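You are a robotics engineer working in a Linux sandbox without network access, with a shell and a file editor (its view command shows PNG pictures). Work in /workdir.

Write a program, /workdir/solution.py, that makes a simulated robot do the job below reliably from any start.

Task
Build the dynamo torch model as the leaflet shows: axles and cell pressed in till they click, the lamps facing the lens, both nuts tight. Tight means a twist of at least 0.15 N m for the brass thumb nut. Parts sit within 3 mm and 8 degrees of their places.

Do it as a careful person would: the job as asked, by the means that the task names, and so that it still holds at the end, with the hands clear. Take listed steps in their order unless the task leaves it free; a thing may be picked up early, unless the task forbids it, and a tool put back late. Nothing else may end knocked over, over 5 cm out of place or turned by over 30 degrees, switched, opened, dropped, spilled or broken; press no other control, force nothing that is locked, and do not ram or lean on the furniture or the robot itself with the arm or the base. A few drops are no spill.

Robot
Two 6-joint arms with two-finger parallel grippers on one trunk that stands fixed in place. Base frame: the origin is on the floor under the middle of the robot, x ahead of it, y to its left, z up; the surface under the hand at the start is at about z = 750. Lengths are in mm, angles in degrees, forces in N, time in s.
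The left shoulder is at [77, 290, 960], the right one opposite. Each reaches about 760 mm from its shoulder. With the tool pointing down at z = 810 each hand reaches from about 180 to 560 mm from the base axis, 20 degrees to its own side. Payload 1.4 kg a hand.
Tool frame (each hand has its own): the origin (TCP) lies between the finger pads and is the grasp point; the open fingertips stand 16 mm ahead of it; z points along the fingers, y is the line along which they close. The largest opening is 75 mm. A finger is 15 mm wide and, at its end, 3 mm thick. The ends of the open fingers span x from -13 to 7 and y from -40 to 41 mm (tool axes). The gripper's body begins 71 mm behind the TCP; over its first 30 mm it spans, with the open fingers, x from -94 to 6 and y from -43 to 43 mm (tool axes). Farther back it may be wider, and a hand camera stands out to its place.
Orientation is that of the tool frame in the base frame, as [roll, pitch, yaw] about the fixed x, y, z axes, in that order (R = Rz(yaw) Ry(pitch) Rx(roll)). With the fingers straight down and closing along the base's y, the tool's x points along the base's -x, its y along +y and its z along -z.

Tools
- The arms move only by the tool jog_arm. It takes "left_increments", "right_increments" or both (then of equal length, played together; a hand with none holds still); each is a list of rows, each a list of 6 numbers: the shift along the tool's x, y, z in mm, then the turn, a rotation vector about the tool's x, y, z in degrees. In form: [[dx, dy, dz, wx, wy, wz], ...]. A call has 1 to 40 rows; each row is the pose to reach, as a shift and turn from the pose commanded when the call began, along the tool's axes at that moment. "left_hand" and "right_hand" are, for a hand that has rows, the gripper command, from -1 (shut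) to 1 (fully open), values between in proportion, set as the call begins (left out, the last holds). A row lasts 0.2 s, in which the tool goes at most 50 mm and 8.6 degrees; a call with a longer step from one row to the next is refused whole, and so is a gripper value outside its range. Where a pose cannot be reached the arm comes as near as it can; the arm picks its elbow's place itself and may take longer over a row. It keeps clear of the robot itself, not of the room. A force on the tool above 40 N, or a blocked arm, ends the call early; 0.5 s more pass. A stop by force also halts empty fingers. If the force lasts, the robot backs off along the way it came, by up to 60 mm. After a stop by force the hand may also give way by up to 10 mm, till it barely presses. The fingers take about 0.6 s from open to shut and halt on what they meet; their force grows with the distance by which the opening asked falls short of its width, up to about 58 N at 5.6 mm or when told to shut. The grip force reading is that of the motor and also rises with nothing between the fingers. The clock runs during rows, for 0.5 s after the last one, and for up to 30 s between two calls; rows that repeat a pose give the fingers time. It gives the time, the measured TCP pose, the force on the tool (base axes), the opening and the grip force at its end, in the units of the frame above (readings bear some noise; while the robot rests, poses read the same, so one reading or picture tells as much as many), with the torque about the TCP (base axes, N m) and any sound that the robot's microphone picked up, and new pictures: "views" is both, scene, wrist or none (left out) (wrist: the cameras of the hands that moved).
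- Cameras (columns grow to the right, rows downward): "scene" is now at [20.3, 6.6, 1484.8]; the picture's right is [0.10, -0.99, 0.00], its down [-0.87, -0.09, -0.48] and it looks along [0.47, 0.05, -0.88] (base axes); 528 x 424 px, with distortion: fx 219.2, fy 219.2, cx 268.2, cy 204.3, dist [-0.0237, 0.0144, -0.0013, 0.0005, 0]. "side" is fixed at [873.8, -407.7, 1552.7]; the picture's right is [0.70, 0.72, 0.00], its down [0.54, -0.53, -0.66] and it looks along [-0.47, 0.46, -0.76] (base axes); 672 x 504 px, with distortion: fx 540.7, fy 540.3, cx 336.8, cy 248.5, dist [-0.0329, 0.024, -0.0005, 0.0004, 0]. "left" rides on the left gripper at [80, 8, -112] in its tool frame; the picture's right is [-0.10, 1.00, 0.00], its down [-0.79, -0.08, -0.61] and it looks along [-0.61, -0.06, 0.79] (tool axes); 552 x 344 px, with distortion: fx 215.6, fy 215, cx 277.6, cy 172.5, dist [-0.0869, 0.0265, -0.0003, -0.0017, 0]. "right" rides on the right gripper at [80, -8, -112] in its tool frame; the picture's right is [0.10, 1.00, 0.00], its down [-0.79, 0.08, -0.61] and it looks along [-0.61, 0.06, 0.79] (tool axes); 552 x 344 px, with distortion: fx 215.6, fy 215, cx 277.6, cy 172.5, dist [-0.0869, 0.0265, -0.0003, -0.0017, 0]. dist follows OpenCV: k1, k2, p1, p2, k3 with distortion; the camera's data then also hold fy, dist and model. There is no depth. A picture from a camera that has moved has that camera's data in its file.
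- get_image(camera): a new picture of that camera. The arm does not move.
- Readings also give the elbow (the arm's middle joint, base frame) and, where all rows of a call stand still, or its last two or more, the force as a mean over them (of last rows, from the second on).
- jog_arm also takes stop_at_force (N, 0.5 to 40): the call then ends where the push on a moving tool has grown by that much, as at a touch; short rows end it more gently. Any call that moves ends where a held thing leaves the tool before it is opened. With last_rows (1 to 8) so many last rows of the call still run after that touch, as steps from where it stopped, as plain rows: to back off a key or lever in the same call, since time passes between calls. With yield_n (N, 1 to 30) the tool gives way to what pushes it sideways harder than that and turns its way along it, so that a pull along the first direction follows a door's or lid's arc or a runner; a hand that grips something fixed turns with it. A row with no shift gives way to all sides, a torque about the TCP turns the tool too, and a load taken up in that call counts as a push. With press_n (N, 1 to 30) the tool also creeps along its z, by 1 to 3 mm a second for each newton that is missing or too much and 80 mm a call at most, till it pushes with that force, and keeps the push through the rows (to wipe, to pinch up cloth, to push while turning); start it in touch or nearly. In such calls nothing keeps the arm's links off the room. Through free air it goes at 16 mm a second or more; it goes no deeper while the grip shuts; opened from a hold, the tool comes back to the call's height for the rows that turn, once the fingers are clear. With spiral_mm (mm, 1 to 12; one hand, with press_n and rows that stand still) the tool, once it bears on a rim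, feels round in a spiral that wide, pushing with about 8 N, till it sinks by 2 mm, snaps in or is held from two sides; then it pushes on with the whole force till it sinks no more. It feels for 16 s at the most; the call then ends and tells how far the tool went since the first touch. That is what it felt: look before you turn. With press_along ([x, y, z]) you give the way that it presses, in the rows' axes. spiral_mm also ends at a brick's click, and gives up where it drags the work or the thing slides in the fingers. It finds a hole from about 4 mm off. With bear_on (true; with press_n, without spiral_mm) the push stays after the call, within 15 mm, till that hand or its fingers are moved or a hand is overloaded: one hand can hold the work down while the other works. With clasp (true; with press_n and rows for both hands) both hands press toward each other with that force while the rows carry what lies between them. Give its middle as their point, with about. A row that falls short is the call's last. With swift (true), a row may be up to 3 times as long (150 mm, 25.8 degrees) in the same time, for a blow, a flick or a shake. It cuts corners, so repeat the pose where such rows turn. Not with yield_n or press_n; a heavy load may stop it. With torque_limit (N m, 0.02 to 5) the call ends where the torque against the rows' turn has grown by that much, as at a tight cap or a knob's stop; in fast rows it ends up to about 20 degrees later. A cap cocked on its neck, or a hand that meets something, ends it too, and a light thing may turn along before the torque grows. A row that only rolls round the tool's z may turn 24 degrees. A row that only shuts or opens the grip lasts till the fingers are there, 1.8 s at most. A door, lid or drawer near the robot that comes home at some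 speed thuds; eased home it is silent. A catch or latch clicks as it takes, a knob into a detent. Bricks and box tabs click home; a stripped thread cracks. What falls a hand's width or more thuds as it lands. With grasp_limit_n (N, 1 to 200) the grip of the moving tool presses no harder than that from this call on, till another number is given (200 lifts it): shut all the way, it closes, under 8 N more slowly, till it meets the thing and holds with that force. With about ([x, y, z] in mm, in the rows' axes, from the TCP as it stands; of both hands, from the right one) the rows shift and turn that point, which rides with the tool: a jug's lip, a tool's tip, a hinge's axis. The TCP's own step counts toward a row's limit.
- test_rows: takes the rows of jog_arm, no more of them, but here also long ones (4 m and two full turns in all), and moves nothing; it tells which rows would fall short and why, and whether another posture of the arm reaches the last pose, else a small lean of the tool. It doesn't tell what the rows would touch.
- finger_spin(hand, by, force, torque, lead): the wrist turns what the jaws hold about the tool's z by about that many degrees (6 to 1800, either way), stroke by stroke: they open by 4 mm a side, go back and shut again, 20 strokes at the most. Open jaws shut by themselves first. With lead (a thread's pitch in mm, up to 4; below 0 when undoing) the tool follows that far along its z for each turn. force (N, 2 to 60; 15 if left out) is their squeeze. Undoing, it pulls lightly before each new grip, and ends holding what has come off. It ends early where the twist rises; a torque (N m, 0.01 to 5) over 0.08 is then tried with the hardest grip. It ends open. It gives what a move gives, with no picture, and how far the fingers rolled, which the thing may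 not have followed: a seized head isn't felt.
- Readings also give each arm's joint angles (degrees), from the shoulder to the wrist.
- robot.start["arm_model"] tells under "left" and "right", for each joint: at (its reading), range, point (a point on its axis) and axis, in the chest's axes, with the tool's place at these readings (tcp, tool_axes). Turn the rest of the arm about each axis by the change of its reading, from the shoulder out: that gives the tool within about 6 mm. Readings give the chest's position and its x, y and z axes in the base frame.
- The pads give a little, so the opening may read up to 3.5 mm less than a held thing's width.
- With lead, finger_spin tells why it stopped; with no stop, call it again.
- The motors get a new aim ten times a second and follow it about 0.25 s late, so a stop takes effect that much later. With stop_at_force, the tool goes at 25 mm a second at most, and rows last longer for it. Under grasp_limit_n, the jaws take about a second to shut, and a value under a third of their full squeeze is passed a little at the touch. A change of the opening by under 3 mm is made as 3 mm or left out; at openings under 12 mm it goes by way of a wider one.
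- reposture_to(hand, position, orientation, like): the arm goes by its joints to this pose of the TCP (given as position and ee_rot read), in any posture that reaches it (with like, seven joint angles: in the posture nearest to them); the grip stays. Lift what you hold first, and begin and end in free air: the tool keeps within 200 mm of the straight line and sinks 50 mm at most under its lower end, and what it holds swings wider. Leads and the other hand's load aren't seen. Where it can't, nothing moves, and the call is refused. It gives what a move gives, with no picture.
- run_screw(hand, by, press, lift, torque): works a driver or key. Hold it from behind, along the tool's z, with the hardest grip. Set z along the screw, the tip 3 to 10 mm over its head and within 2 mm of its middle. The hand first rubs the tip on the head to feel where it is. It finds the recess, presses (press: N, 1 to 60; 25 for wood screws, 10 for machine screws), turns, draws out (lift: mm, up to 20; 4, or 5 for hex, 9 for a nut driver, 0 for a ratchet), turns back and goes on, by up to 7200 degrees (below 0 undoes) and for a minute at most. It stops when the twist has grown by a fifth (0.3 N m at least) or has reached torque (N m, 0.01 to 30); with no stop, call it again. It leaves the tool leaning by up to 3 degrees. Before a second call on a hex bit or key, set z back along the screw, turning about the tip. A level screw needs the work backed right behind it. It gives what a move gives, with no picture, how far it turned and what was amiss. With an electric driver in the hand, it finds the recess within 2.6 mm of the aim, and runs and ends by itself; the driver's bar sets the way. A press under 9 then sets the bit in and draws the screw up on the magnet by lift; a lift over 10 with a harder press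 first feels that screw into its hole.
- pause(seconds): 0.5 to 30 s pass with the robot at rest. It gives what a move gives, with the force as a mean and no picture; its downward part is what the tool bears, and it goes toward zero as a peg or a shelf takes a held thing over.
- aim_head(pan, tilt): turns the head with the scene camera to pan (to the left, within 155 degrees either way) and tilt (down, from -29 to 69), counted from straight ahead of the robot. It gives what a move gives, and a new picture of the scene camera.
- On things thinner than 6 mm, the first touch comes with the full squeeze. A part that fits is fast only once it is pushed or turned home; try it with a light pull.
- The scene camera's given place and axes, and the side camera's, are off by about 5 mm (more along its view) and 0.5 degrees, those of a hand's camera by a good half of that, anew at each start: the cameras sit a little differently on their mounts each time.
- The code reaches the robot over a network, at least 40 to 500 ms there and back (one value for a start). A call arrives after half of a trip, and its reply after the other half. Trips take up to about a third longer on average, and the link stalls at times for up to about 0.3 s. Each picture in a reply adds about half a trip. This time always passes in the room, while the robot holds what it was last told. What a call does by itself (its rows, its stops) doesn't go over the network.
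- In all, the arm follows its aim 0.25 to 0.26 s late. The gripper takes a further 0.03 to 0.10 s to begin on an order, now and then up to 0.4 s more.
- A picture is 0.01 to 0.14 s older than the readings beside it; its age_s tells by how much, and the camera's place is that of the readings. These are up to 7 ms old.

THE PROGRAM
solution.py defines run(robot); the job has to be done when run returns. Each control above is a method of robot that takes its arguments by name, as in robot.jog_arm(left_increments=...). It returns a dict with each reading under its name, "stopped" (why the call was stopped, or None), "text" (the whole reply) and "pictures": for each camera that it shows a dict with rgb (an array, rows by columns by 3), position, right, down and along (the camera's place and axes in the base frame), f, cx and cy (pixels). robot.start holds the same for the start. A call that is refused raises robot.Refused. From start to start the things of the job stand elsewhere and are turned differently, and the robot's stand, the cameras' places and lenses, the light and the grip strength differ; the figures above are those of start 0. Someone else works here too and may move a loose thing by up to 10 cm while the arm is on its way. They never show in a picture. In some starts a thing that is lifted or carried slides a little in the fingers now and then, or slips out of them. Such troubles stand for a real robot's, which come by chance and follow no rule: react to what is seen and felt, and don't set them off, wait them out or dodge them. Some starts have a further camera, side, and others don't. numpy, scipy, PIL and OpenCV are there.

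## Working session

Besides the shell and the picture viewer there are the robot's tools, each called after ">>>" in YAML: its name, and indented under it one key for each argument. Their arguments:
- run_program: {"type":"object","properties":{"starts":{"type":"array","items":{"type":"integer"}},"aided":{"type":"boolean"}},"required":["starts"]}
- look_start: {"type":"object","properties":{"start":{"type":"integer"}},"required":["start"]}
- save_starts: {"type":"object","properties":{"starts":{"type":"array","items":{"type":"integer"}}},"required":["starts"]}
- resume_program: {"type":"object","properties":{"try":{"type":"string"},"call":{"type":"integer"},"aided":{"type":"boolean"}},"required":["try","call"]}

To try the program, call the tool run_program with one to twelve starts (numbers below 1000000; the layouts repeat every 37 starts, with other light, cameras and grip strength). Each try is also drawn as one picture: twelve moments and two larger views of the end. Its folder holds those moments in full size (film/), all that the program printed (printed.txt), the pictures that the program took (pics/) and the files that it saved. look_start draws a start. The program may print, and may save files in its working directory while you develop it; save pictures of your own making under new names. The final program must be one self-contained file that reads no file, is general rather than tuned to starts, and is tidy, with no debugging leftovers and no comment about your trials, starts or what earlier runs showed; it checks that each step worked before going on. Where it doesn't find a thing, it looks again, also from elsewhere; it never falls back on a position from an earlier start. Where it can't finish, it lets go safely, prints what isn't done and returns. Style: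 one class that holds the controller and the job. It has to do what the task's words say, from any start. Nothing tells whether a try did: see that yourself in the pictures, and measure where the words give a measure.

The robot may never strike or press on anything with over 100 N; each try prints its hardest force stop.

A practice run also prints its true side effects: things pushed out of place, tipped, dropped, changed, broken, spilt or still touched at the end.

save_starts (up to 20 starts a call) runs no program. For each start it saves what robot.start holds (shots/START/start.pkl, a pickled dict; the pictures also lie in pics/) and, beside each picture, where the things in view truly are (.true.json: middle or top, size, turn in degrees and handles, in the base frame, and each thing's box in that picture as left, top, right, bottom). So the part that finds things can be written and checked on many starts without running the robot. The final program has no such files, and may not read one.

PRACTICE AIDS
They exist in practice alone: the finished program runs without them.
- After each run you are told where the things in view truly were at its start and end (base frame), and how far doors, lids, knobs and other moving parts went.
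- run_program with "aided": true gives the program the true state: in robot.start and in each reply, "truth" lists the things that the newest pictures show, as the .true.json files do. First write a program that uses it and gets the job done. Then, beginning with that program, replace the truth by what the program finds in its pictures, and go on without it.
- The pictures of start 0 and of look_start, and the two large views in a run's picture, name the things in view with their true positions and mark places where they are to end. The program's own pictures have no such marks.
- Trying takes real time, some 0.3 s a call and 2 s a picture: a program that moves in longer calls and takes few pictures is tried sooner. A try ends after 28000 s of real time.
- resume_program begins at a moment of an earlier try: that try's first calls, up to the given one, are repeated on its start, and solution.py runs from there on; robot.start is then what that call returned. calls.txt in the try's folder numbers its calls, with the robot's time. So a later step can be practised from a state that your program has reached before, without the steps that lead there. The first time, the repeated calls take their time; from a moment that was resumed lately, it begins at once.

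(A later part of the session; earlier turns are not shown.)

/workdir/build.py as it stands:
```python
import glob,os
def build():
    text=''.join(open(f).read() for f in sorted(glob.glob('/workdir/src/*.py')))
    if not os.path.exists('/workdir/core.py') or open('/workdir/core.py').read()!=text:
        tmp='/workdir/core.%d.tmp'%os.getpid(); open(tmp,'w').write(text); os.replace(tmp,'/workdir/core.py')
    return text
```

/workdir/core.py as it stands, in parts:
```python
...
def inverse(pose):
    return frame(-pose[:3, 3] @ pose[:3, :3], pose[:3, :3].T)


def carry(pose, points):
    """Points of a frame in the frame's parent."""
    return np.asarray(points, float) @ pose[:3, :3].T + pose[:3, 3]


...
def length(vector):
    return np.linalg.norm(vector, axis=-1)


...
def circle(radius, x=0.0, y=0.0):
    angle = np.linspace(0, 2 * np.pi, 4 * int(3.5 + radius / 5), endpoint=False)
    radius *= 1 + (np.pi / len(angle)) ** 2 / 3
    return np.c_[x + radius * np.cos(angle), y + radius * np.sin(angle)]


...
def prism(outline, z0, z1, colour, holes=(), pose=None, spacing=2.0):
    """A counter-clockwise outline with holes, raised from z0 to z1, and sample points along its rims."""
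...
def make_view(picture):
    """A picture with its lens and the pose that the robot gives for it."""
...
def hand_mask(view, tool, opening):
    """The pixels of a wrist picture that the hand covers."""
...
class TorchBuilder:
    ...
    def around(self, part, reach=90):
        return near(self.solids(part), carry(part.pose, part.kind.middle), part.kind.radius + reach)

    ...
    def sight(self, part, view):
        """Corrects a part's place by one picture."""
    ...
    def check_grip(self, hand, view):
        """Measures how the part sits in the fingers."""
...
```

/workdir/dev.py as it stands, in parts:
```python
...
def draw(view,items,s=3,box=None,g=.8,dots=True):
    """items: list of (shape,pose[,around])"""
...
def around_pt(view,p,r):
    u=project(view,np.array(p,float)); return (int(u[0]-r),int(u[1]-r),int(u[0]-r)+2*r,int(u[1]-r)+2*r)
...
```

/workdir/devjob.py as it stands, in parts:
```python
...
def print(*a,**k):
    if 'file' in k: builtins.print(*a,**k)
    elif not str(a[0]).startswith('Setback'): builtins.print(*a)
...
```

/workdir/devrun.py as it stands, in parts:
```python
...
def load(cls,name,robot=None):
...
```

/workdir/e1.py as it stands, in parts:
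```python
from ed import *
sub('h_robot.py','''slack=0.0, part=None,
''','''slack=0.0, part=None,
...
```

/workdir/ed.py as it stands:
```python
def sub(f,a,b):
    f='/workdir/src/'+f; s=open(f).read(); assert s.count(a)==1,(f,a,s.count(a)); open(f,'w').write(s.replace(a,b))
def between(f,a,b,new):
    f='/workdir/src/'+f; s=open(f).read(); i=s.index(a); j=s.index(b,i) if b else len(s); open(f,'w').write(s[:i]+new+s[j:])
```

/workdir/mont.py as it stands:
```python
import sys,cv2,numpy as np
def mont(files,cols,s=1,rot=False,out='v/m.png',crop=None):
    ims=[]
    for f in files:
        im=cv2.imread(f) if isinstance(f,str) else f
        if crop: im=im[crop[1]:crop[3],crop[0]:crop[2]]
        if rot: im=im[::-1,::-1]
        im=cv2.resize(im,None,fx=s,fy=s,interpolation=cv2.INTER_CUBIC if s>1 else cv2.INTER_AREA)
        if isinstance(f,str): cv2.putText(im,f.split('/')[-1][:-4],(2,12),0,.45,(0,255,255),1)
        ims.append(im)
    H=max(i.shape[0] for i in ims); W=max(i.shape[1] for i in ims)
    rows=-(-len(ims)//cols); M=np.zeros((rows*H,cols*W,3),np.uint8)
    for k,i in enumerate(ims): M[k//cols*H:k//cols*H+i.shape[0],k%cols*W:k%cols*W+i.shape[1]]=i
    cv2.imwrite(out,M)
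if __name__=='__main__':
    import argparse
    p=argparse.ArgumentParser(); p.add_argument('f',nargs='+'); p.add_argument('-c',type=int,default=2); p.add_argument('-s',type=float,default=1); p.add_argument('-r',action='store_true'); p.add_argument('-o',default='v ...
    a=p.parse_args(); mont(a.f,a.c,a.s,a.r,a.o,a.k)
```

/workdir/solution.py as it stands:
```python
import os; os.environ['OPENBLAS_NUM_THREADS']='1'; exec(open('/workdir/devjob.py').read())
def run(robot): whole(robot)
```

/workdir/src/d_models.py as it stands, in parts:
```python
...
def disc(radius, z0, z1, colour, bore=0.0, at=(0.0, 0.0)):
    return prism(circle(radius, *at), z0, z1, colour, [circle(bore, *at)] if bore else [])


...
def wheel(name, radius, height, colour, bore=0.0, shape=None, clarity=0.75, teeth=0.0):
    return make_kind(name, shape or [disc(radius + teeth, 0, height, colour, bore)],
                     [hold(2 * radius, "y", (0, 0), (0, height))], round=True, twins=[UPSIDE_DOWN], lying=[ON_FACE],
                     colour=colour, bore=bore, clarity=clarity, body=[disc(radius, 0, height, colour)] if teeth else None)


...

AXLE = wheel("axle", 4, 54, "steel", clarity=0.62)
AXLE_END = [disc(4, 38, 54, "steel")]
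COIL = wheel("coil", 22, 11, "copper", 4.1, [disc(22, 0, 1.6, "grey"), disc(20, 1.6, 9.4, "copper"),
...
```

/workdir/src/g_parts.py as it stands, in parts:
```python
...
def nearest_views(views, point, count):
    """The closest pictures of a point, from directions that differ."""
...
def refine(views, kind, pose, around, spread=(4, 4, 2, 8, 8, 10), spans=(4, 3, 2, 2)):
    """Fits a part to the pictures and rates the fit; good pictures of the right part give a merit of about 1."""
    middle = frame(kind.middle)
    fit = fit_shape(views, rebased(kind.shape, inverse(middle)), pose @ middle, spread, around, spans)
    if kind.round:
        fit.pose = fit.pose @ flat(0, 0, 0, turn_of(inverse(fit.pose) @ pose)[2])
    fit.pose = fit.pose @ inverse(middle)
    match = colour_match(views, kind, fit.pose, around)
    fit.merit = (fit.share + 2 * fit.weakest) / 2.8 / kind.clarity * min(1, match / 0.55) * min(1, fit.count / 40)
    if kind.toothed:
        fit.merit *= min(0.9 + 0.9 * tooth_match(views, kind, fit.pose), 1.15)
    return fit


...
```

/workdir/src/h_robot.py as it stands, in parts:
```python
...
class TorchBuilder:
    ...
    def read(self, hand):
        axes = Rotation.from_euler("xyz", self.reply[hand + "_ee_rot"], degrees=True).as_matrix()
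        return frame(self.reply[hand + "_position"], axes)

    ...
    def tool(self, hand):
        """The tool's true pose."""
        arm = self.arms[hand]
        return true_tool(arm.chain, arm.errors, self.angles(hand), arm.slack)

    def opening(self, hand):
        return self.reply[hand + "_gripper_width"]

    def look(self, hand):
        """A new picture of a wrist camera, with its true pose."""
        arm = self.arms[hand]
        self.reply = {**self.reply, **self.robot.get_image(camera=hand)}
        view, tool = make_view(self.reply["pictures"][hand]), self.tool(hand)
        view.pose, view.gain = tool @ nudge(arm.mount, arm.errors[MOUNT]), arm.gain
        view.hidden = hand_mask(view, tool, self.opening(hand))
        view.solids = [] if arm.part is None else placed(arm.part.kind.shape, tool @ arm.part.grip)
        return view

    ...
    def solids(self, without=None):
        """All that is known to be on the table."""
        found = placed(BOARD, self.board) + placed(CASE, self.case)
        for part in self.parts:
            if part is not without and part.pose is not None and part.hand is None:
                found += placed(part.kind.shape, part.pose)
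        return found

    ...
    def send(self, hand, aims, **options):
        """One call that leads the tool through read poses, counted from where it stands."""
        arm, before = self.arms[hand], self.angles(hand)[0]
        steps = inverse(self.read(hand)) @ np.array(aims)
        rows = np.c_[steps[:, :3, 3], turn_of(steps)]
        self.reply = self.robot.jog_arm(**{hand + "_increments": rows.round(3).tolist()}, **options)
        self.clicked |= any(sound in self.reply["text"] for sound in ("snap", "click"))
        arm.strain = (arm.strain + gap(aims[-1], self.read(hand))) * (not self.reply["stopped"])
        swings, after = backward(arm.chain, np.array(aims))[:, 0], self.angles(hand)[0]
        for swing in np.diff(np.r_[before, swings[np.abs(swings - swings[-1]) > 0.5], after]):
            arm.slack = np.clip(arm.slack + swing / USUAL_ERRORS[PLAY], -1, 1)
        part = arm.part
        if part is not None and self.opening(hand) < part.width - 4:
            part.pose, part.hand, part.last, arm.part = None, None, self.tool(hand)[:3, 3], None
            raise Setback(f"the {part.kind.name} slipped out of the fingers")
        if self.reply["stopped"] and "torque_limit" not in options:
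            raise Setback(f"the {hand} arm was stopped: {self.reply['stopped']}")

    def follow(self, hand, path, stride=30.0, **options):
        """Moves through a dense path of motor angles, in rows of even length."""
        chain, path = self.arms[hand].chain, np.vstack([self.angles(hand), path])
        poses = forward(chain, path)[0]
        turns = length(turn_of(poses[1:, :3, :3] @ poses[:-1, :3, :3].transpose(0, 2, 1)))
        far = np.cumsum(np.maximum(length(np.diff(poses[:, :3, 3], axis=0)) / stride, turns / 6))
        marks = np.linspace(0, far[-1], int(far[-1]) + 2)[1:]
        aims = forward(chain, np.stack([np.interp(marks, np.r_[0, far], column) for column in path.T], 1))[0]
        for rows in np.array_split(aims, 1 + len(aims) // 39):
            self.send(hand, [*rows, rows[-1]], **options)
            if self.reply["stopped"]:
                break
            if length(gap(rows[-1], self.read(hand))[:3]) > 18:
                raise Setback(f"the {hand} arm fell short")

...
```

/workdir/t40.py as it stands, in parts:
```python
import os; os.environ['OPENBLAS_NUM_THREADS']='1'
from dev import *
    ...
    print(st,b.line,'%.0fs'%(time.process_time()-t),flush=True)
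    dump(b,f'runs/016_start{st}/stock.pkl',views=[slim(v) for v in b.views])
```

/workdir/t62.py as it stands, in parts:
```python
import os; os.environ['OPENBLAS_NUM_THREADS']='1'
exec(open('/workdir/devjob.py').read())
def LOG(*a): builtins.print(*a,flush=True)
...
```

```bash
cd /workdir && for d in runs/016_start0 runs/016_start9 runs/016_start32 runs/020_start2; do echo $d $(stat -c %y $d/solution.py | cut -c12-19) $(stat -c %y $d/state.pkl | cut -c12-19) $(wc -l < $d/calls.txt); done; ls runs | tr '\n' ' '; cat dev.py | head -60; cat tab.py
```

```text
runs/016_start0 13:04:19 13:07:25 113
runs/016_start9 13:04:16 13:07:20 114
runs/016_start32 13:04:03 13:07:12 114
runs/020_start2 14:24:28 14:28:00 244
002_start1 004_start1 005_start1 006_start1 007_start1 008_start19 008_start3 009_start15 009_start26 009_start29 009_start7 010_start3 011_start3 012_start0 012_start32 012_start6 012_start9 013_start0 013_start1 013_start10 013_start11 013_start12 013_start13 013_start2 013_start3 013_start4 013_start5 013_start7 013_start8 014_start4 015_start1 015_start2 015_start8 016_start0 016_start1 016_start16 016_start2 016_start25 016_start29 016_start3 016_start31 016_start32 016_start6 016_start8 016_start9 017_start2 017_start9 018_start2 019_start2 020_start2 021_start2 022_start2 023_start2 024_start2 025_start2 026_start2 027_start2 028_start2 029_start2 030_start2 031_start2 032_start2 033_start2 034_start2 035_start2 036_start2 037_start2 038_start2 039_start2 040_start2 041_start2 042_start2 043_start2 import glob,pickle,json,sys,time,copy
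import numpy as np,cv2
np.set_printoptions(precision=2,suppress=True,linewidth=170)
exec(open('/workdir/build.py').read()); exec(compile(build(),'/workdir/core.py','exec'))
from mont import mont
def draw(view,items,s=3,box=None,g=.8,dots=True):
    """items: list of (shape,pose[,around])"""
    H,W=view.rgb.shape[:2]; x0,y0,x1,y1=box or (0,0,W,H)
    M=np.array([[s,0,-x0*s],[0,s,-y0*s]],float)
    im=cv2.warpAffine(np.ascontiguousarray((255*(np.clip(view.rgb[:,:,::-1],0,255)/255)**g).astype(np.uint8)),M,(int((x1-x0)*s),int((y1-y0)*s)),flags=cv2.INTER_CUBIC)
    for k,it in enumerate(items):
        e=find_edges(view,*it,most=5000)
        for u in project(view,carry(it[1],e.points)):
            cv2.circle(im,(int((u[0]-x0)*s*16),int((u[1]-y0)*s*16)),12 if s>2 else 6,[(0,255,255),(255,0,255),(0,255,0),(0,0,255)][k%4],-1,cv2.LINE_AA,4)
    return im
def around_pt(view,p,r):
    u=project(view,np.array(p,float)); return (int(u[0]-r),int(u[1]-r),int(u[0]-r)+2*r,int(u[1]-r)+2*r)
def save(ims,cols,out='v/m.png'): mont(ims,cols,out=out)
def fat(d):
    v=Record(**d); v.gain=d.get('gain',np.ones(3,np.float32)); v.hidden=None if v.hidden is None else np.unpackbits(v.hidden,axis=1)[:,:v.rgb.shape[1]]>0; return v
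def survey(run):
    d=Record(**pickle.load(open(f'runs/{run}/survey.pkl','rb'))); d.views=[fat(v) for v in d.views]; d.scene=fat(d.scene)
    if run[:3]=='012':
        for v in d.views: v.pose[2,3]+=2.4
    return d
def best_views(views,p,n=3):
    p=np.array(p,float); V=[v for v in views if in_sight(v,project(v,p+np.array([[15,15,0],[-15,15,0],[15,-15,0],[-15,-15,0]])),4).all()]
    return sorted(V,key=lambda v:length(v.pose[:3,3]-p))[:n]
def ortho(v,mid,reach,cell,z):
    g=make_grid(mid,reach,cell)+Z*z; u=project(v,g); im=sample(v,u)*in_sight(v,u,0)[...,None]
    return np.ascontiguousarray(np.clip(im[::-1,::-1,::-1],0,255).astype(np.uint8))

def gridded(v,pose,x0,x1,y0,y1,z,s=6,step=10):
    xs=np.arange(x0,x1,1/s); ys=np.arange(y1,y0,-1/s); P=carry(pose,np.stack(np.broadcast_arrays(xs[None],ys[:,None],float(z)),-1))
    im=cv2.remap(v.rgb,project(v,P).astype(np.float32),None,cv2.INTER_CUBIC); im=np.ascontiguousarray((255*(np.clip(im[...,::-1],0,255)/255)**.8).astype(np.uint8))
    for x in range(int(np.ceil(x0/step))*step,x1,step):
        for y in range(int(np.ceil(y0/step))*step,y1,step): cv2.drawMarker(im,(int((x-x0)*s),int((y1-y)*s)),(255,0,0) if x and y else (0,0,255),0,5)
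        if x%(2*step)==0: cv2.putText(im,str(x),(int((x-x0)*s)-8,10),0,.35,(255,0,0))
    for y in range(int(np.ceil(y0/step))*step,y1,step): cv2.putText(im,str(y),(0,int((y1-y)*s)+3),0,.35,(255,0,0))
    return im
RUNS=sorted(glob.glob('runs/01[3]_start*/survey.pkl'),key=lambda f:int(f.split('start')[1].split('/')[0])); RUNS=[f.split('/')[1] for f in RUNS]+['012_start6','012_start9','012_start32']
import json,glob,sys
def things(s):
    out={}
    for c in ['scene','side','left','right']:
        try: d=json.load(open(f'shots/{s}/pics/000_{c}.true.json'))
        except Exception as e: continue
        for k in d:
            if k not in('time_s','things'): print('extra',k,d[k])
        for t in d['things']:
            key=(t['name'],tuple(t.get('centre',t.get('top',[]))))
            out[key]=t
    return out
if __name__=='__main__':
  for s in sys.argv[1:]:
    print('== start',s,[f.split('_')[-1] for f in glob.glob(f'shots/{s}/pics/*.png')])
    for k,t in sorted(things(s).items()):
        print('  ',{a:b for a,b in t.items() if a!='box'})
```

```bash
cd /workdir && cat > t63.py <<'EOF'
import os; os.environ['OPENBLAS_NUM_THREADS']='1'
exec(open('/workdir/devjob.py').read())
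from mont import mont
ims=[]
for a in sys.argv[1:]:
    st,name,x,y=a.split(','); b=load(B,f'runs/016_start{st}/stock.pkl' if st.isdigit() else st)
    p=min([p for p in b.parts if p.kind.name.startswith(name)],key=lambda p:length(p.pose[:2,3]-(float(x),float(y))))
    m=carry(p.pose,p.kind.middle); builtins.print(a,m.round(),'board',carry(inverse(b.board),m).round(),'axis',p.pose[:3,2])
    for v in nearest_views(b.views,m,2):
        rr=int(55*215/length(v.pose[:3,3]-m)); im=draw(v,[(p.kind.shape,p.pose,b.around(p))],130/rr,around_pt(v,m,rr)); cv2.putText(im,a[-22:],(2,12),0,.45,(0,0,255)); ims.append(im)
mont(ims,4,out='v/m.png')
EOF
python t63.py 1,sleeve,336,-2 3,black,568,477 6,white,325,-244 31,white,656,341 9,nut,192,-233 0,refl,271,-301
```

```text
1,sleeve,336,-2 [360.  -3. 783.] board [  -3. -154.   23.] axis [ 0.99 -0.05  0.09]
3,black,568,477 [566. 489. 756.] board [204. 389.  -4.] axis [-0.17  0.98  0.05]
6,white,325,-244 [ 326. -237.  769.] board [ -33. -280.    9.] axis [ 0.06  1.   -0.02]
31,white,656,341 [657. 348. 758.] board [202. 304.  -2.] axis [ 0.16  0.98 -0.12]
9,nut,192,-233 [ 191. -241.  772.] board [-163. -286.   12.] axis [-0.14 -0.98 -0.14]
0,refl,271,-301 [ 256. -312.  762.] board [-195. -408.    2.] axis [-0.82 -0.58 -0.02]
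```

View /workdir/v/m.png

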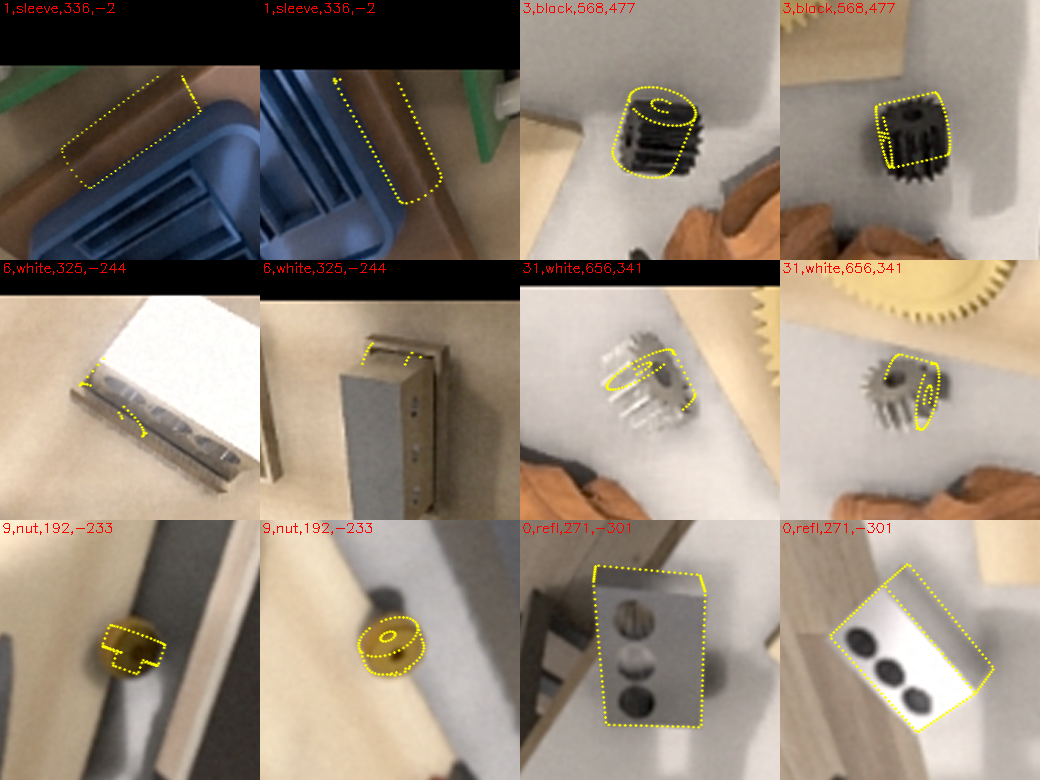

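```bash
cd /workdir && (nohup python t40.py 0 1 3 6 8 9 > o1.txt 2>&1 &); (nohup python t40.py 16 25 29 31 32 2 > o2.txt 2>&1 &); cd runs/043_start2/dbg && python ../../../mont.py 0166_s* 0180_s* 0190_g* 0221_s* 0232_g* 0267_s* 0277_g* 0352_g* 0425_g* 0519_s* 0530_g* 0643_s* 0655_s* 0667_s* 0725_s* 0813_g* -c 4 -s 1.2; ls v 2>/dev/null; cat /workdir/mont.py
```

```text
import sys,cv2,numpy as np
def mont(files,cols,s=1,rot=False,out='v/m.png',crop=None):
    ims=[]
    for f in files:
        im=cv2.imread(f) if isinstance(f,str) else f
        if crop: im=im[crop[1]:crop[3],crop[0]:crop[2]]
        if rot: im=im[::-1,::-1]
        im=cv2.resize(im,None,fx=s,fy=s,interpolation=cv2.INTER_CUBIC if s>1 else cv2.INTER_AREA)
        if isinstance(f,str): cv2.putText(im,f.split('/')[-1][:-4],(2,12),0,.45,(0,255,255),1)
        ims.append(im)
    H=max(i.shape[0] for i in ims); W=max(i.shape[1] for i in ims)
    rows=-(-len(ims)//cols); M=np.zeros((rows*H,cols*W,3),np.uint8)
    for k,i in enumerate(ims): M[k//cols*H:k//cols*H+i.shape[0],k%cols*W:k%cols*W+i.shape[1]]=i
    cv2.imwrite(out,M)
if __name__=='__main__':
    import argparse
    p=argparse.ArgumentParser(); p.add_argument('f',nargs='+'); p.add_argument('-c',type=int,default=2); p.add_argument('-s',type=float,default=1); p.add_argument('-r',action='store_true'); p.add_argument('-o',default='v/m.png'); p.add_argument('-k',type=int,nargs=4)
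    a=p.parse_args(); mont(a.f,a.c,a.s,a.r,a.o,a.k)
```

```bash
cd /workdir && sed -i "s#out='v/m.png'#out='/workdir/v/m.png'#; s#default='v/m.png'#default='/workdir/v/m.png'#" mont.py && cd runs/043_start2/dbg && python ../../../mont.py 0166_s* 0180_s* 0190_g* 0221_s* 0232_g* 0267_s* 0277_g* 0352_g* 0425_g* 0519_s* 0530_g* 0643_s* 0655_s* 0667_s* 0725_s* 0813_g* -c 4 -s 1.15
```

```text
(no output)
```

View /workdir/v/m.png

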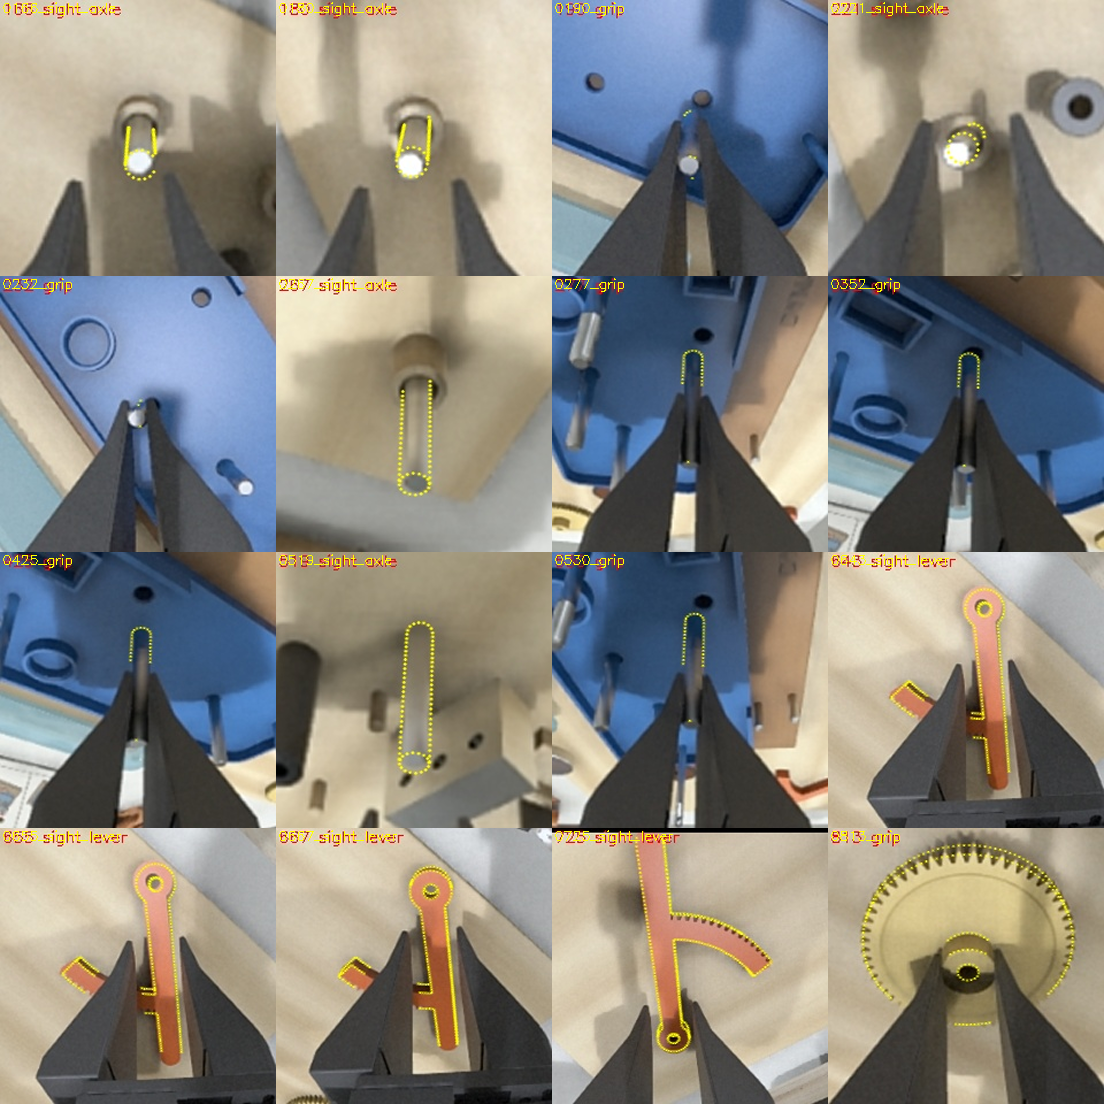

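```bash
cd /workdir && sleep 200; cat o1.txt o2.txt | cut -c1-420
```

```text
0  ax 0.93 ax 1.15 ax 0.91 le 0.94 co 1.11 lev 0.85 t0; yel 1.31 t0; coi 0.85 t0; swi 0.81 t3; L2.0; cel 0.86/0.78 t90; L0.1; lam 0.72/0.25 t0; nut 0.91 t0; nut 0.79/0.65 t0; bla 1.37 t0; sle 1.16/0.48 t0; sle 0.97/0.48 t90; whi 1.12 t0; fly 1.17 t0; ref 0.93/0.46 t91; L4.8; 31s
1  ax 0.83 ax 1.03 ax 1.07 le 1.03 co 0.83 lev 1.03 t0; yel 1.09 t0; coi 0.87/0.70 t0; swi 0.91 t0; L3.2; cel 0.80 t90; L0.4; lam 1.03 t0; nut 0.84/0.76 t27; nut 0.76/0.69 t22; bla 0.64/0.52 t90; sle 0.92/0.31 t0; sle 0.76/0.31 t0; whi 0.93 t0; fly 1.06 t1; ref 0.79/0.57 t90; L6.5; 30s
3  ax 0.92 ax 1.05 ax 0.98 le 0.94 co 0.98 lev 0.68/0.66 t0; yel 0.77/0.76 t0; coi 0.72/0.71 t0; swi 0.81 E4 t2; L2.2; cel 0.80 t0; L3.0; lam 0.84 t0; nut 0.97 t0; nut 1.09/0.77 t8; bla 0.78/0.71 E4 t75; sle 0.81 t0; sle 0.84 t0; whi 0.69/0.31 t0; fly 1.05/0.79 t2; ref 0.92/0.56 t90; L14.1; 35s
6  ax 1.07 ax 0.87 ax 0.92 le 0.58 co 0.76 lev 0.61/0.60 t0; yel 0.81 t0; coi 0.94 t0; swi 0.94 t0; L2.7; cel 0.80/0.38 t90; L0.2; lam 0.95 t1; nut 0.87 t12; nut 1.11 t5; bla 1.11 t0; sle 1.07 t0; sle 1.08 t0; whi 0.44/0.25 E4 t10; fly 0.83 t0; ref 0.84 t1; L2.1; 29s
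8  ax 0.82 ax 0.64 ax 0.92 le 0.71 co 1.00 lev 0.96 t0; yel 1.21 t0; coi 1.07 t0; swi 0.82 t0; L2.2; cel 0.80/0.46 t0; L1.9; lam 1.04 t0; nut 0.91 t8; nut 0.79/0.60 t66; bla 0.99 t0; sle 1.08 t0; sle 0.58/0.21 t0; whi 0.80/0.79 t0; fly 1.01/0.39 t20; ref 0.73/0.47 t0; L5.1; 30s
9  ax 0.87 ax 0.86 ax 0.91 le 0.64 co 0.90 lev 0.77/0.73 t0; yel 0.57/0.57 t0; coi 0.87 t2; swi 0.54/0.37 t0; L2.1; cel 0.71/0.35 t90; L0.6; lam 0.63/0.36 t0; nut 0.95 t0; nut 0.64/0.56 t14; bla 1.01 t82; sle 1.15 t0; sle 0.82 t0; whi 0.83 t32; fly 0.95 t0; ref 1.00 t15; L7.9; 41s
16  ax 1.10 ax 1.11 ax 1.01 le 1.07 co 0.70 lev 0.82 t0; yel 1.07 t0; coi 0.87 t0; swi 0.95 t90; L0.6; cel 0.94 t0; L2.7; lam 0.76/0.17 t0; nut 0.72/0.67 t42; nut 0.67/0.61 t46; bla 1.11 t93; sle 0.93 t0; sle 0.90 t0; whi 0.72/0.18 t0; fly 0.79/0.73 t0; ref 0.75/0.63 t0; L1.5; 40s
25  ax 0.93 ax 1.09 ax 0.91 le 0.88 co 1.06 lev 0.68/0.56 E4 t3; yel 0.84 t0; coi 0.89 t0; swi 0.79/0.34 E4 t0; L2.8; cel 0.94 t1; L2.8; lam 0.57/0.28 E6 t1; nut 0.99 t0; nut 0.87 t4; bla 1.09 t90; sle 0.79/0.74 E4 t0; sle 0.74/0.23 E4 t0; whi 0.95 t0; fly 1.20 t0; ref 1.02/0.50 E7 t90; L11.0; 43s
29  ax 0.85 ax 0.79 ax 0.81 le 0.71 co 1.16 lev 0.96/0.72 t0; yel 0.84 t0; coi 0.93 t0; swi 0.99 t0; L3.4; cel 0.70/0.61 t90; L0.5; lam 0.63/0.50 t0; nut 0.81 t16; nut 0.80/0.74 t42; bla 0.86 t90; sle 0.84 E4 t92; sle 0.99 t0; whi 0.80 t0; fly 1.11/0.18 t19; ref 0.73/0.53 t0; L1.5; 36s
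31  ax 1.00 ax 1.05 ax 0.84 le 0.60 co 0.82 lev 0.53/0.38 t0; yel 0.97 t0; coi 0.97 t0; swi 0.85 t80; L1.4; cel 0.71/0.41 t0; L2.1; lam 0.77/0.51 t0; nut 0.89/0.61 t8; nut 0.67/0.61 t31; bla 1.35 t0; sle 0.83 t0; sle 0.79/0.18 t0; whi 0.68/0.49 t90; fly 0.94 t0; ref 0.87 t14; L1.6; 42s
32  ax 0.85 ax 1.15 ax 1.14 le 0.89 co 0.58 lev 1.20 t1; yel 1.01 t0; coi 0.99/0.58 t0; swi 0.86 t0; L3.3; cel 0.88 t88; L0.0; lam 0.78/0.23 t0; nut 0.92 t0; nut 0.61/0.52 t0; bla 0.81 t90; sle 0.94 t1; sle 0.95 t90; whi 0.70/0.22 t90; fly 0.97/0.42 t21; ref 0.81 t0; L3.3; 33s
```

```bash
cd /workdir && ls runs/043_start2/pics | sed -n '60,75p' | tr '\n' ' '; cat runs/043_start2/pics/$(ls runs/043_start2/pics | grep json | sed -n 40p); echo; sed -n '275,279p' runs/043_start2/calls.txt; cat runs/043_start2/printed.txt
```

```text
065_left.png 068_left.json 068_left.png 070_left.json 070_left.png 073_left.json 073_left.png 075_left.json 075_left.png 078_left.json 078_left.png 080_left.json 080_left.png 083_left.json 083_left.png 087_right.json {"position": [376.8, -4.0, 1064.9], "right": [-0.6445, -0.7119, -0.2791], "down": [-0.7114, 0.4248, 0.5598], "along": [-0.2799, 0.5593, -0.7803], "f": 215.6, "cx": 277.6, "cy": 172.5, "fy": 215.0, "dist": [-0.0869, 0.0265, -0.0003, -0.0017, 0], "model": "radial", "age_s": 0.051}
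275 531.3 s jog_arm
276 538.3 s jog_arm
277 538.4 s get_image
278 539.7 s jog_arm
279 540.7 s jog_arm
The torch is built.
```

```bash
cd /workdir && cat > replay.py <<'EOF'
import os; os.environ['OPENBLAS_NUM_THREADS']='1'
exec(open('/workdir/devjob.py').read())
import json
from mont import mont
def LOG(*a): builtins.print(*a,flush=True)
def state_before(run,n,cls=None):
    f=[f for f in sorted(glob.glob(f'/workdir/runs/{run}/st/s*.pkl')) if int(f[-8:-4])<=n][-1]
    b=load(cls or B,f); b.robot=Record(n=n); return b
def view_at(b,run,n,opening=None):
    f=glob.glob(f'/workdir/runs/{run}/pics/{n:03d}_*.json')[0]; hand=f.split('_')[-1][:-5]; d=json.load(open(f)); d['rgb']=cv2.imread(f[:-5]+'.png')[...,::-1]
    read=make_view(d).pose@inverse(b.arms[hand].mount)
    b.reply={**b.reply,hand+'_position':read[:3,3],hand+'_ee_rot':Rotation.from_matrix(read[:3,:3]).as_euler('xyz',degrees=True)}
    if opening is not None: b.reply[hand+'_gripper_width']=opening
    b.robot.get_image=lambda camera:{'pictures':{hand:d}}
    return hand,b.look(hand)
EOF
cat > t64.py <<'EOF'
exec(open('replay.py').read())
ims=[]
for n,s in ((190,190),(232,232),(277,277),(352,277),(425,277),(530,530)):
    b=state_before('043_start2',s); hand,v=view_at(b,'043_start2',n); part=b.arms[hand].part; pose=b.tool(hand)@part.grip
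    v.solids=[]; v.hidden=None
    top=max([carry(pose,z*Z) for z in (0,54)],key=lambda p:p[2])
    im=draw(v,[([prism(circle(4),0,54,'steel',spacing=1)],pose,[])],7,around_pt(v,top,20)); ims.append(im)
    ims.append(draw(v,[],7,around_pt(v,top,20)))
mont(ims,4)
EOF
python t64.py
```

```text
Traceback (most recent call last):
  File "/workdir/t64.py", line 4, in <module>
    b=state_before('043_start2',s); hand,v=view_at(b,'043_start2',n); part=b.arms[hand].part; pose=b.tool(hand)@part.grip
                                                                                                                ^^^^^^^^^
AttributeError: 'NoneType' object has no attribute 'grip'
```

View /workdir/v/m.png

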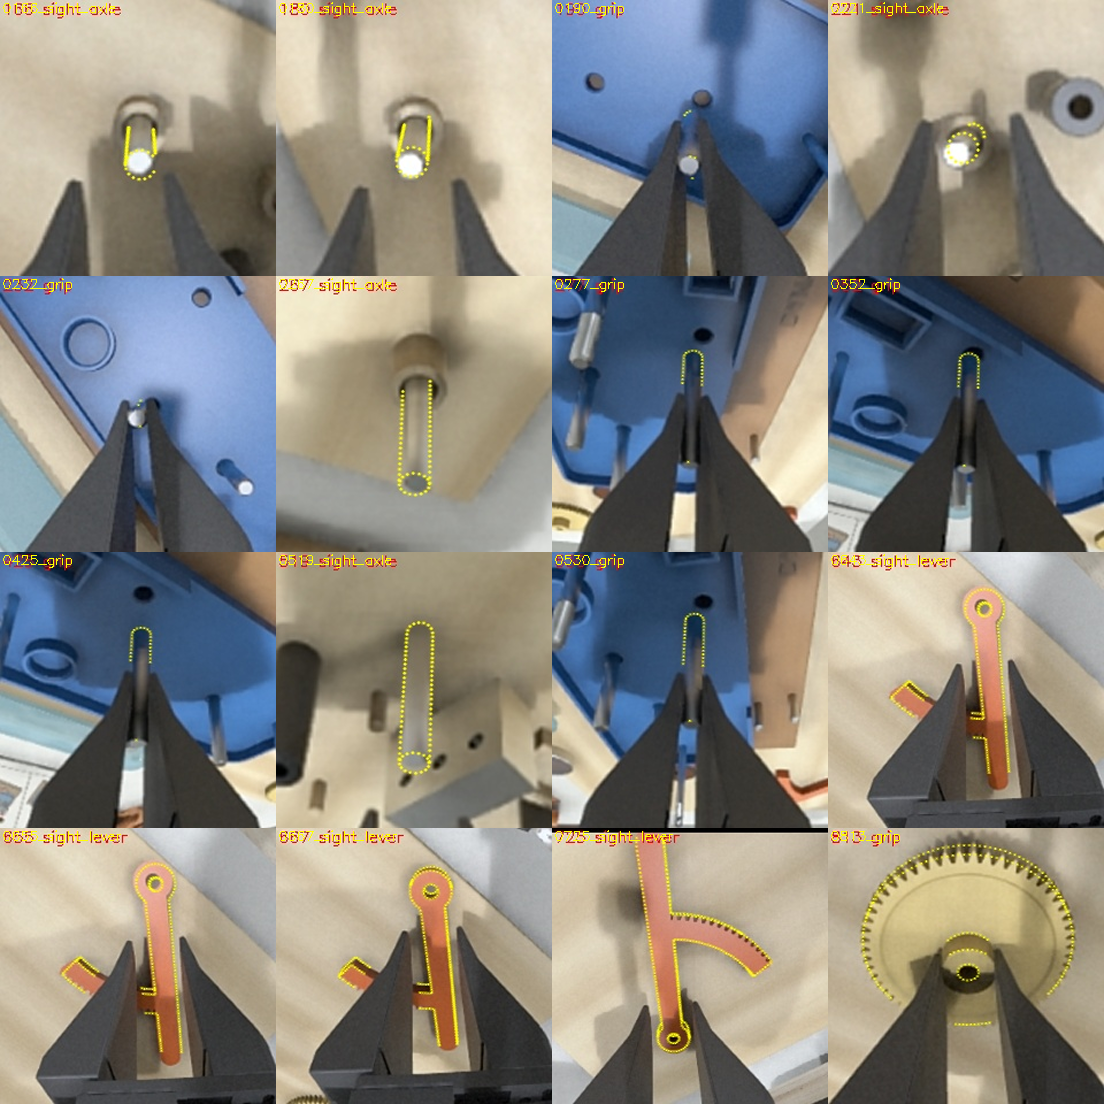

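```bash
cd /workdir && ls runs/043_start2/pics | grep json | awk -F_ '$1>160 && $1<300' | tr '\n' ' '; ls runs/043_start2/st | head -8 | tr '\n' ' '; python - <<'EOF'
exec(open('replay.py').read())
for n in (190,232,277,530):
    b=state_before('043_start2',n); print(n,{h:a.part is not None for h,a in b.arms.items()})
EOF
```

```text
162_left.json 164_left.json 168_right.json 170_right.json 172_right.json 175_right.json 177_right.json 179_right.json 181_right.json 184_right.json 186_right.json 188_right.json 190_right.json 193_right.json 197_left.json 204_right.json 206_right.json 208_right.json 213_left.json 223_left.json 246_left.json 248_left.json 250_left.json 253_left.json 256_left.json 267_left.json 293_left.json 296_left.json 298_left.json s0162.pkl s0169.pkl s0188.pkl s0218.pkl s0230.pkl s0263.pkl s0275.pkl s0350.pkl 190 {'left': True, 'right': False}
232 {'left': True, 'right': False}
277 {'left': False, 'right': True}
530 {'left': False, 'right': True}
```

```bash
cd /workdir && python - <<'EOF'
s=open('replay.py').read()
s=s.replace("""    f=glob.glob(f'/workdir/runs/{run}/pics/{n:03d}_*.json')[0];""","""    calls=[int(l.split()[0]) for l in open(f'/workdir/runs/{run}/calls.txt') if 'get_image' in l]
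    F=sorted([f for f in glob.glob(f'/workdir/runs/{run}/pics/*.json') if f.endswith(('left.json','right.json')) and not os.path.basename(f).startswith('000')],key=lambda f:int(os.path.basename(f).split('_')[0]))
    f=F[calls.index(n)];""")
open('replay.py','w').write(s)
EOF
grep -c get_image runs/043_start2/calls.txt; ls runs/043_start2/pics | grep -cE "(left|right).json"; python t64.py
```

```text
221
223
```

View /workdir/v/m.png

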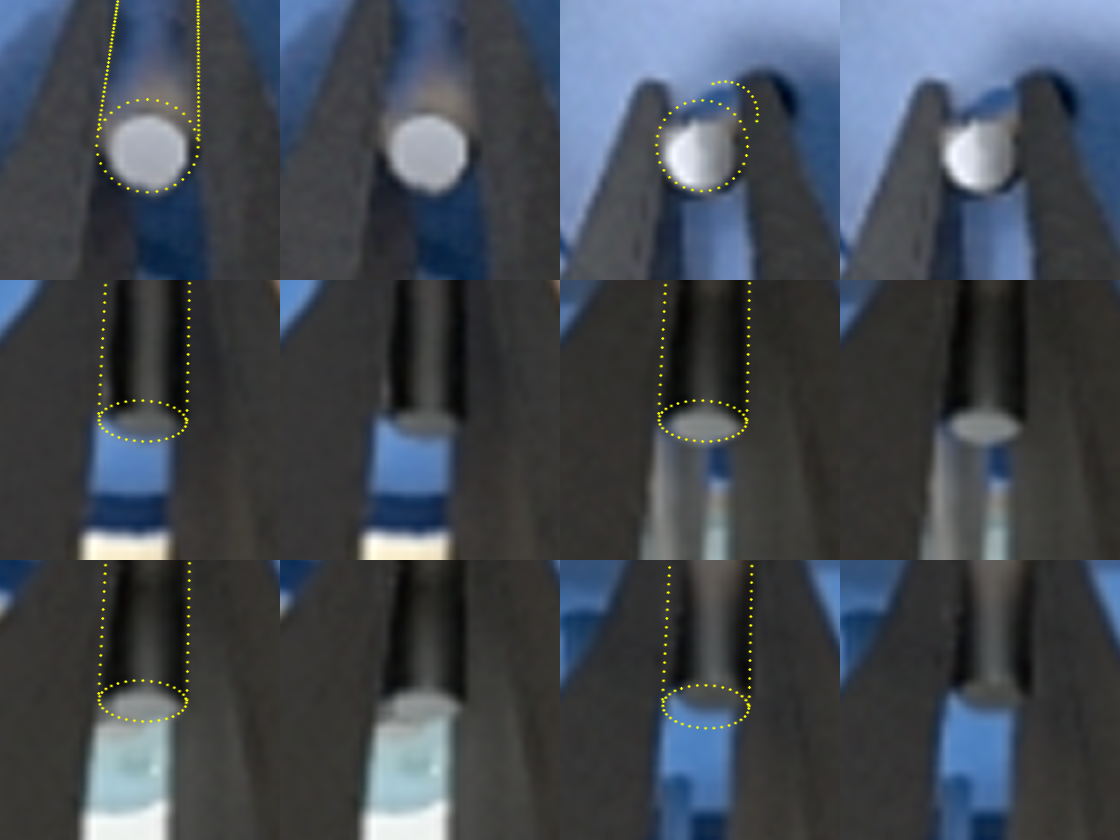

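```bash
cd /workdir; grep -l spiral runs/*/solution.py | tr '\n' ' '; grep -h -i "spiral" runs/0{17,18,19,20,21,22,23}_start2/log.txt 2>/dev/null | cut -c1-330 | head -12
```

```text
runs/026_start2/solution.py    #169 jog_arm {'press_n': 28, 'spiral_mm': 4} | left joints allow a turn about the tool's z of: [170.0, -80.0] / the left tool went since the first touch: [0.1, 0.1, -5.0] / heard: snap / stopped in row 5 (left hand): it sank and bears again, or is held from two sides; the commanded pose is now the measured one
   #195 jog_arm {'press_n': 28, 'spiral_mm': 4} | left joints allow a turn about the tool's z of: [120.0, -120.0] / the left tool went since the first touch: [-0.5, 0.0, -4.5] / heard: snap / stopped in row 5 (left hand): it sank and bears again, or is held from two sides; the commanded pose is now the measured one
   #218 jog_arm {'press_n': 28, 'spiral_mm': 4} | right joints allow a turn about the tool's z of: [90.0, -150.0] / the right tool went since the first touch: [0.2, 0.1, -6.6] / heard: snap / stopped in row 5 (right hand): it sank and bears again, or is held from two sides; the commanded pose is now the measured one
   #241 jog_arm {'press_n': 10.0, 'spiral_mm': 4} | left joints allow a turn about the tool's z of: [50.0, -190.0] / the left tool went since the first touch: [-0.3, -0.2, 0.6]
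   #263 jog_arm t516 {'press_n': 10.0, 'spiral_mm': 4} | the left tool went since the first touch: [0.0, 0.5, -1.6]
   #280 jog_arm t552 {'press_n': 10.0, 'spiral_mm': 4} | the left tool went since the first touch: [-6.8, -0.2, -11.0] / stopped in row 5 (left hand): it sank and bears again, or is held from two sides; the commanded pose is now the measured one
   #299 jog_arm t595 {'press_n': 10.0, 'spiral_mm': 4} | the left tool went since the first touch: [0.9, 0.0, -0.6]
   #321 jog_arm t633 {'press_n': 10.0, 'spiral_mm': 4} | the left tool went since the first touch: [-5.0, 8.2, -0.2]
   #341 jog_arm t676 {'press_n': 10.0, 'spiral_mm': 4} | the left tool went since the first touch: [-0.1, -0.3, -0.7]
   #392 jog_arm t753 {'press_n': 28, 'spiral_mm': 4} | the left tool went since the first touch: [0.4, -0.1, -3.3]
```

```bash
cd /workdir && python - <<'EOF'
from ed import *
sub('d_models.py','AXLE = wheel("axle", 4, 54, "steel", clarity=0.62)','AXLE = wheel("axle", 4, 54, "steel", shape=[disc(3.6, 0, 54, "steel")], clarity=0.62)')
sub('d_models.py','AXLE_END = [disc(4, 38, 54, "steel")]','AXLE_END = [disc(3.6, 38, 54, "steel")]')
sub('h_robot.py','view.hidden = hand_mask(view, tool, self.opening(hand))','view.hidden = hand_mask(view, tool, self.opening(hand) + 3 * (arm.part is not None))')
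sub('h_robot.py','''if self.reply["stopped"] and "torque_limit" not in options:''','''if self.reply["stopped"] and not options.keys() & {"torque_limit", "spiral_mm"}:''')
sub('h_robot.py','turns / 6))','turns / 7.5))')
sub('g_parts.py','* min(1, fit.count / 40)','\n    fit.merit *= min(1, fit.count / (10 + 10 * min(len(views), 3)))'.replace('\n','\n',1))
s=open('src/g_parts.py').read().replace('min(1, match / 0.55) \n','min(1, match / 0.55)\n'); open('src/g_parts.py','w').write(s)
EOF
cat > t64.py <<'EOF'
exec(open('replay.py').read())
ims=[]
class C(B):
    def note(s,what,**f):
        f=Record(**f)
        if what=='grip':
            LOG(s.robot.n,'grip %.2f n%.0f'%(f.fit.share,f.fit.count),gap(f.change,np.eye(4)).round(1)); ims.append(draw(f.view,[(f.shape,f.fit.pose,s.solids())],3,around_pt(f.view,f.fit.pose[:3,3],45)))
        if what=='sight':
            LOG(s.robot.n,'sight %.2f n%.0f'%(f.fit.merit,f.fit.count),gap(f.fit.pose,f.part.pose).round(1)); ims.append(draw(f.view,[(f.part.kind.shape,f.fit.pose,f.around)],3,around_pt(f.view,carry(f.fit.pose,f.part.kind.middle),45)))
for n,s in ((190,190),(232,232),(277,277),(352,277),(425,277),(530,530)):
    b=state_before('043_start2',s,C); b.robot.n=n; hand,v=view_at(b,'043_start2',n); b.check_grip(hand,v)
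for n,s in ((166,162),(180,169),(221,218),(267,263)):
    b=state_before('043_start2',s,C); b.robot.n=n; hand,v=view_at(b,'043_start2',n,18); t=b.tool(hand)[:2,3]
    b.sight(min([p for p in b.parts if p.kind is AXLE],key=lambda p:length(p.pose[:2,3]-t)),v)
mont(ims,5)
EOF
python t64.py
```

```text
190 grip 0.81 n10 [-0.5 -0.3 -0.  -0.1  0.1 -0.1]
232 grip 0.61 n8 [-0.  -0.2 -0.  -0.  -0.  -0. ]
277 grip 0.84 n17 [-0.9  0.3 -0.  -0.   0.   0. ]
352 grip 0.82 n15 [-0.7  0.4 -0.  -0.   0.1  0. ]
425 grip 0.90 n16 [-0.8  0.3 -0.  -0.   0.1  0. ]
530 grip 0.77 n19 [ 1.4  0.4  0.1 -0.  -0.1  0. ]
166 sight 1.31 n21 [ 0.8 -0.5 -0.  -0.  -0.  -0. ]
180 sight 1.18 n20 [ 1.6 -0.9 -0.  -0.  -0.  -0. ]
221 sight 1.17 n18 [ 6.5  3.1 -0.   0.  -0.   0. ]
267 sight 1.14 n24 [ 0.6  3.1 -0.   0.   0.   0. ]
```

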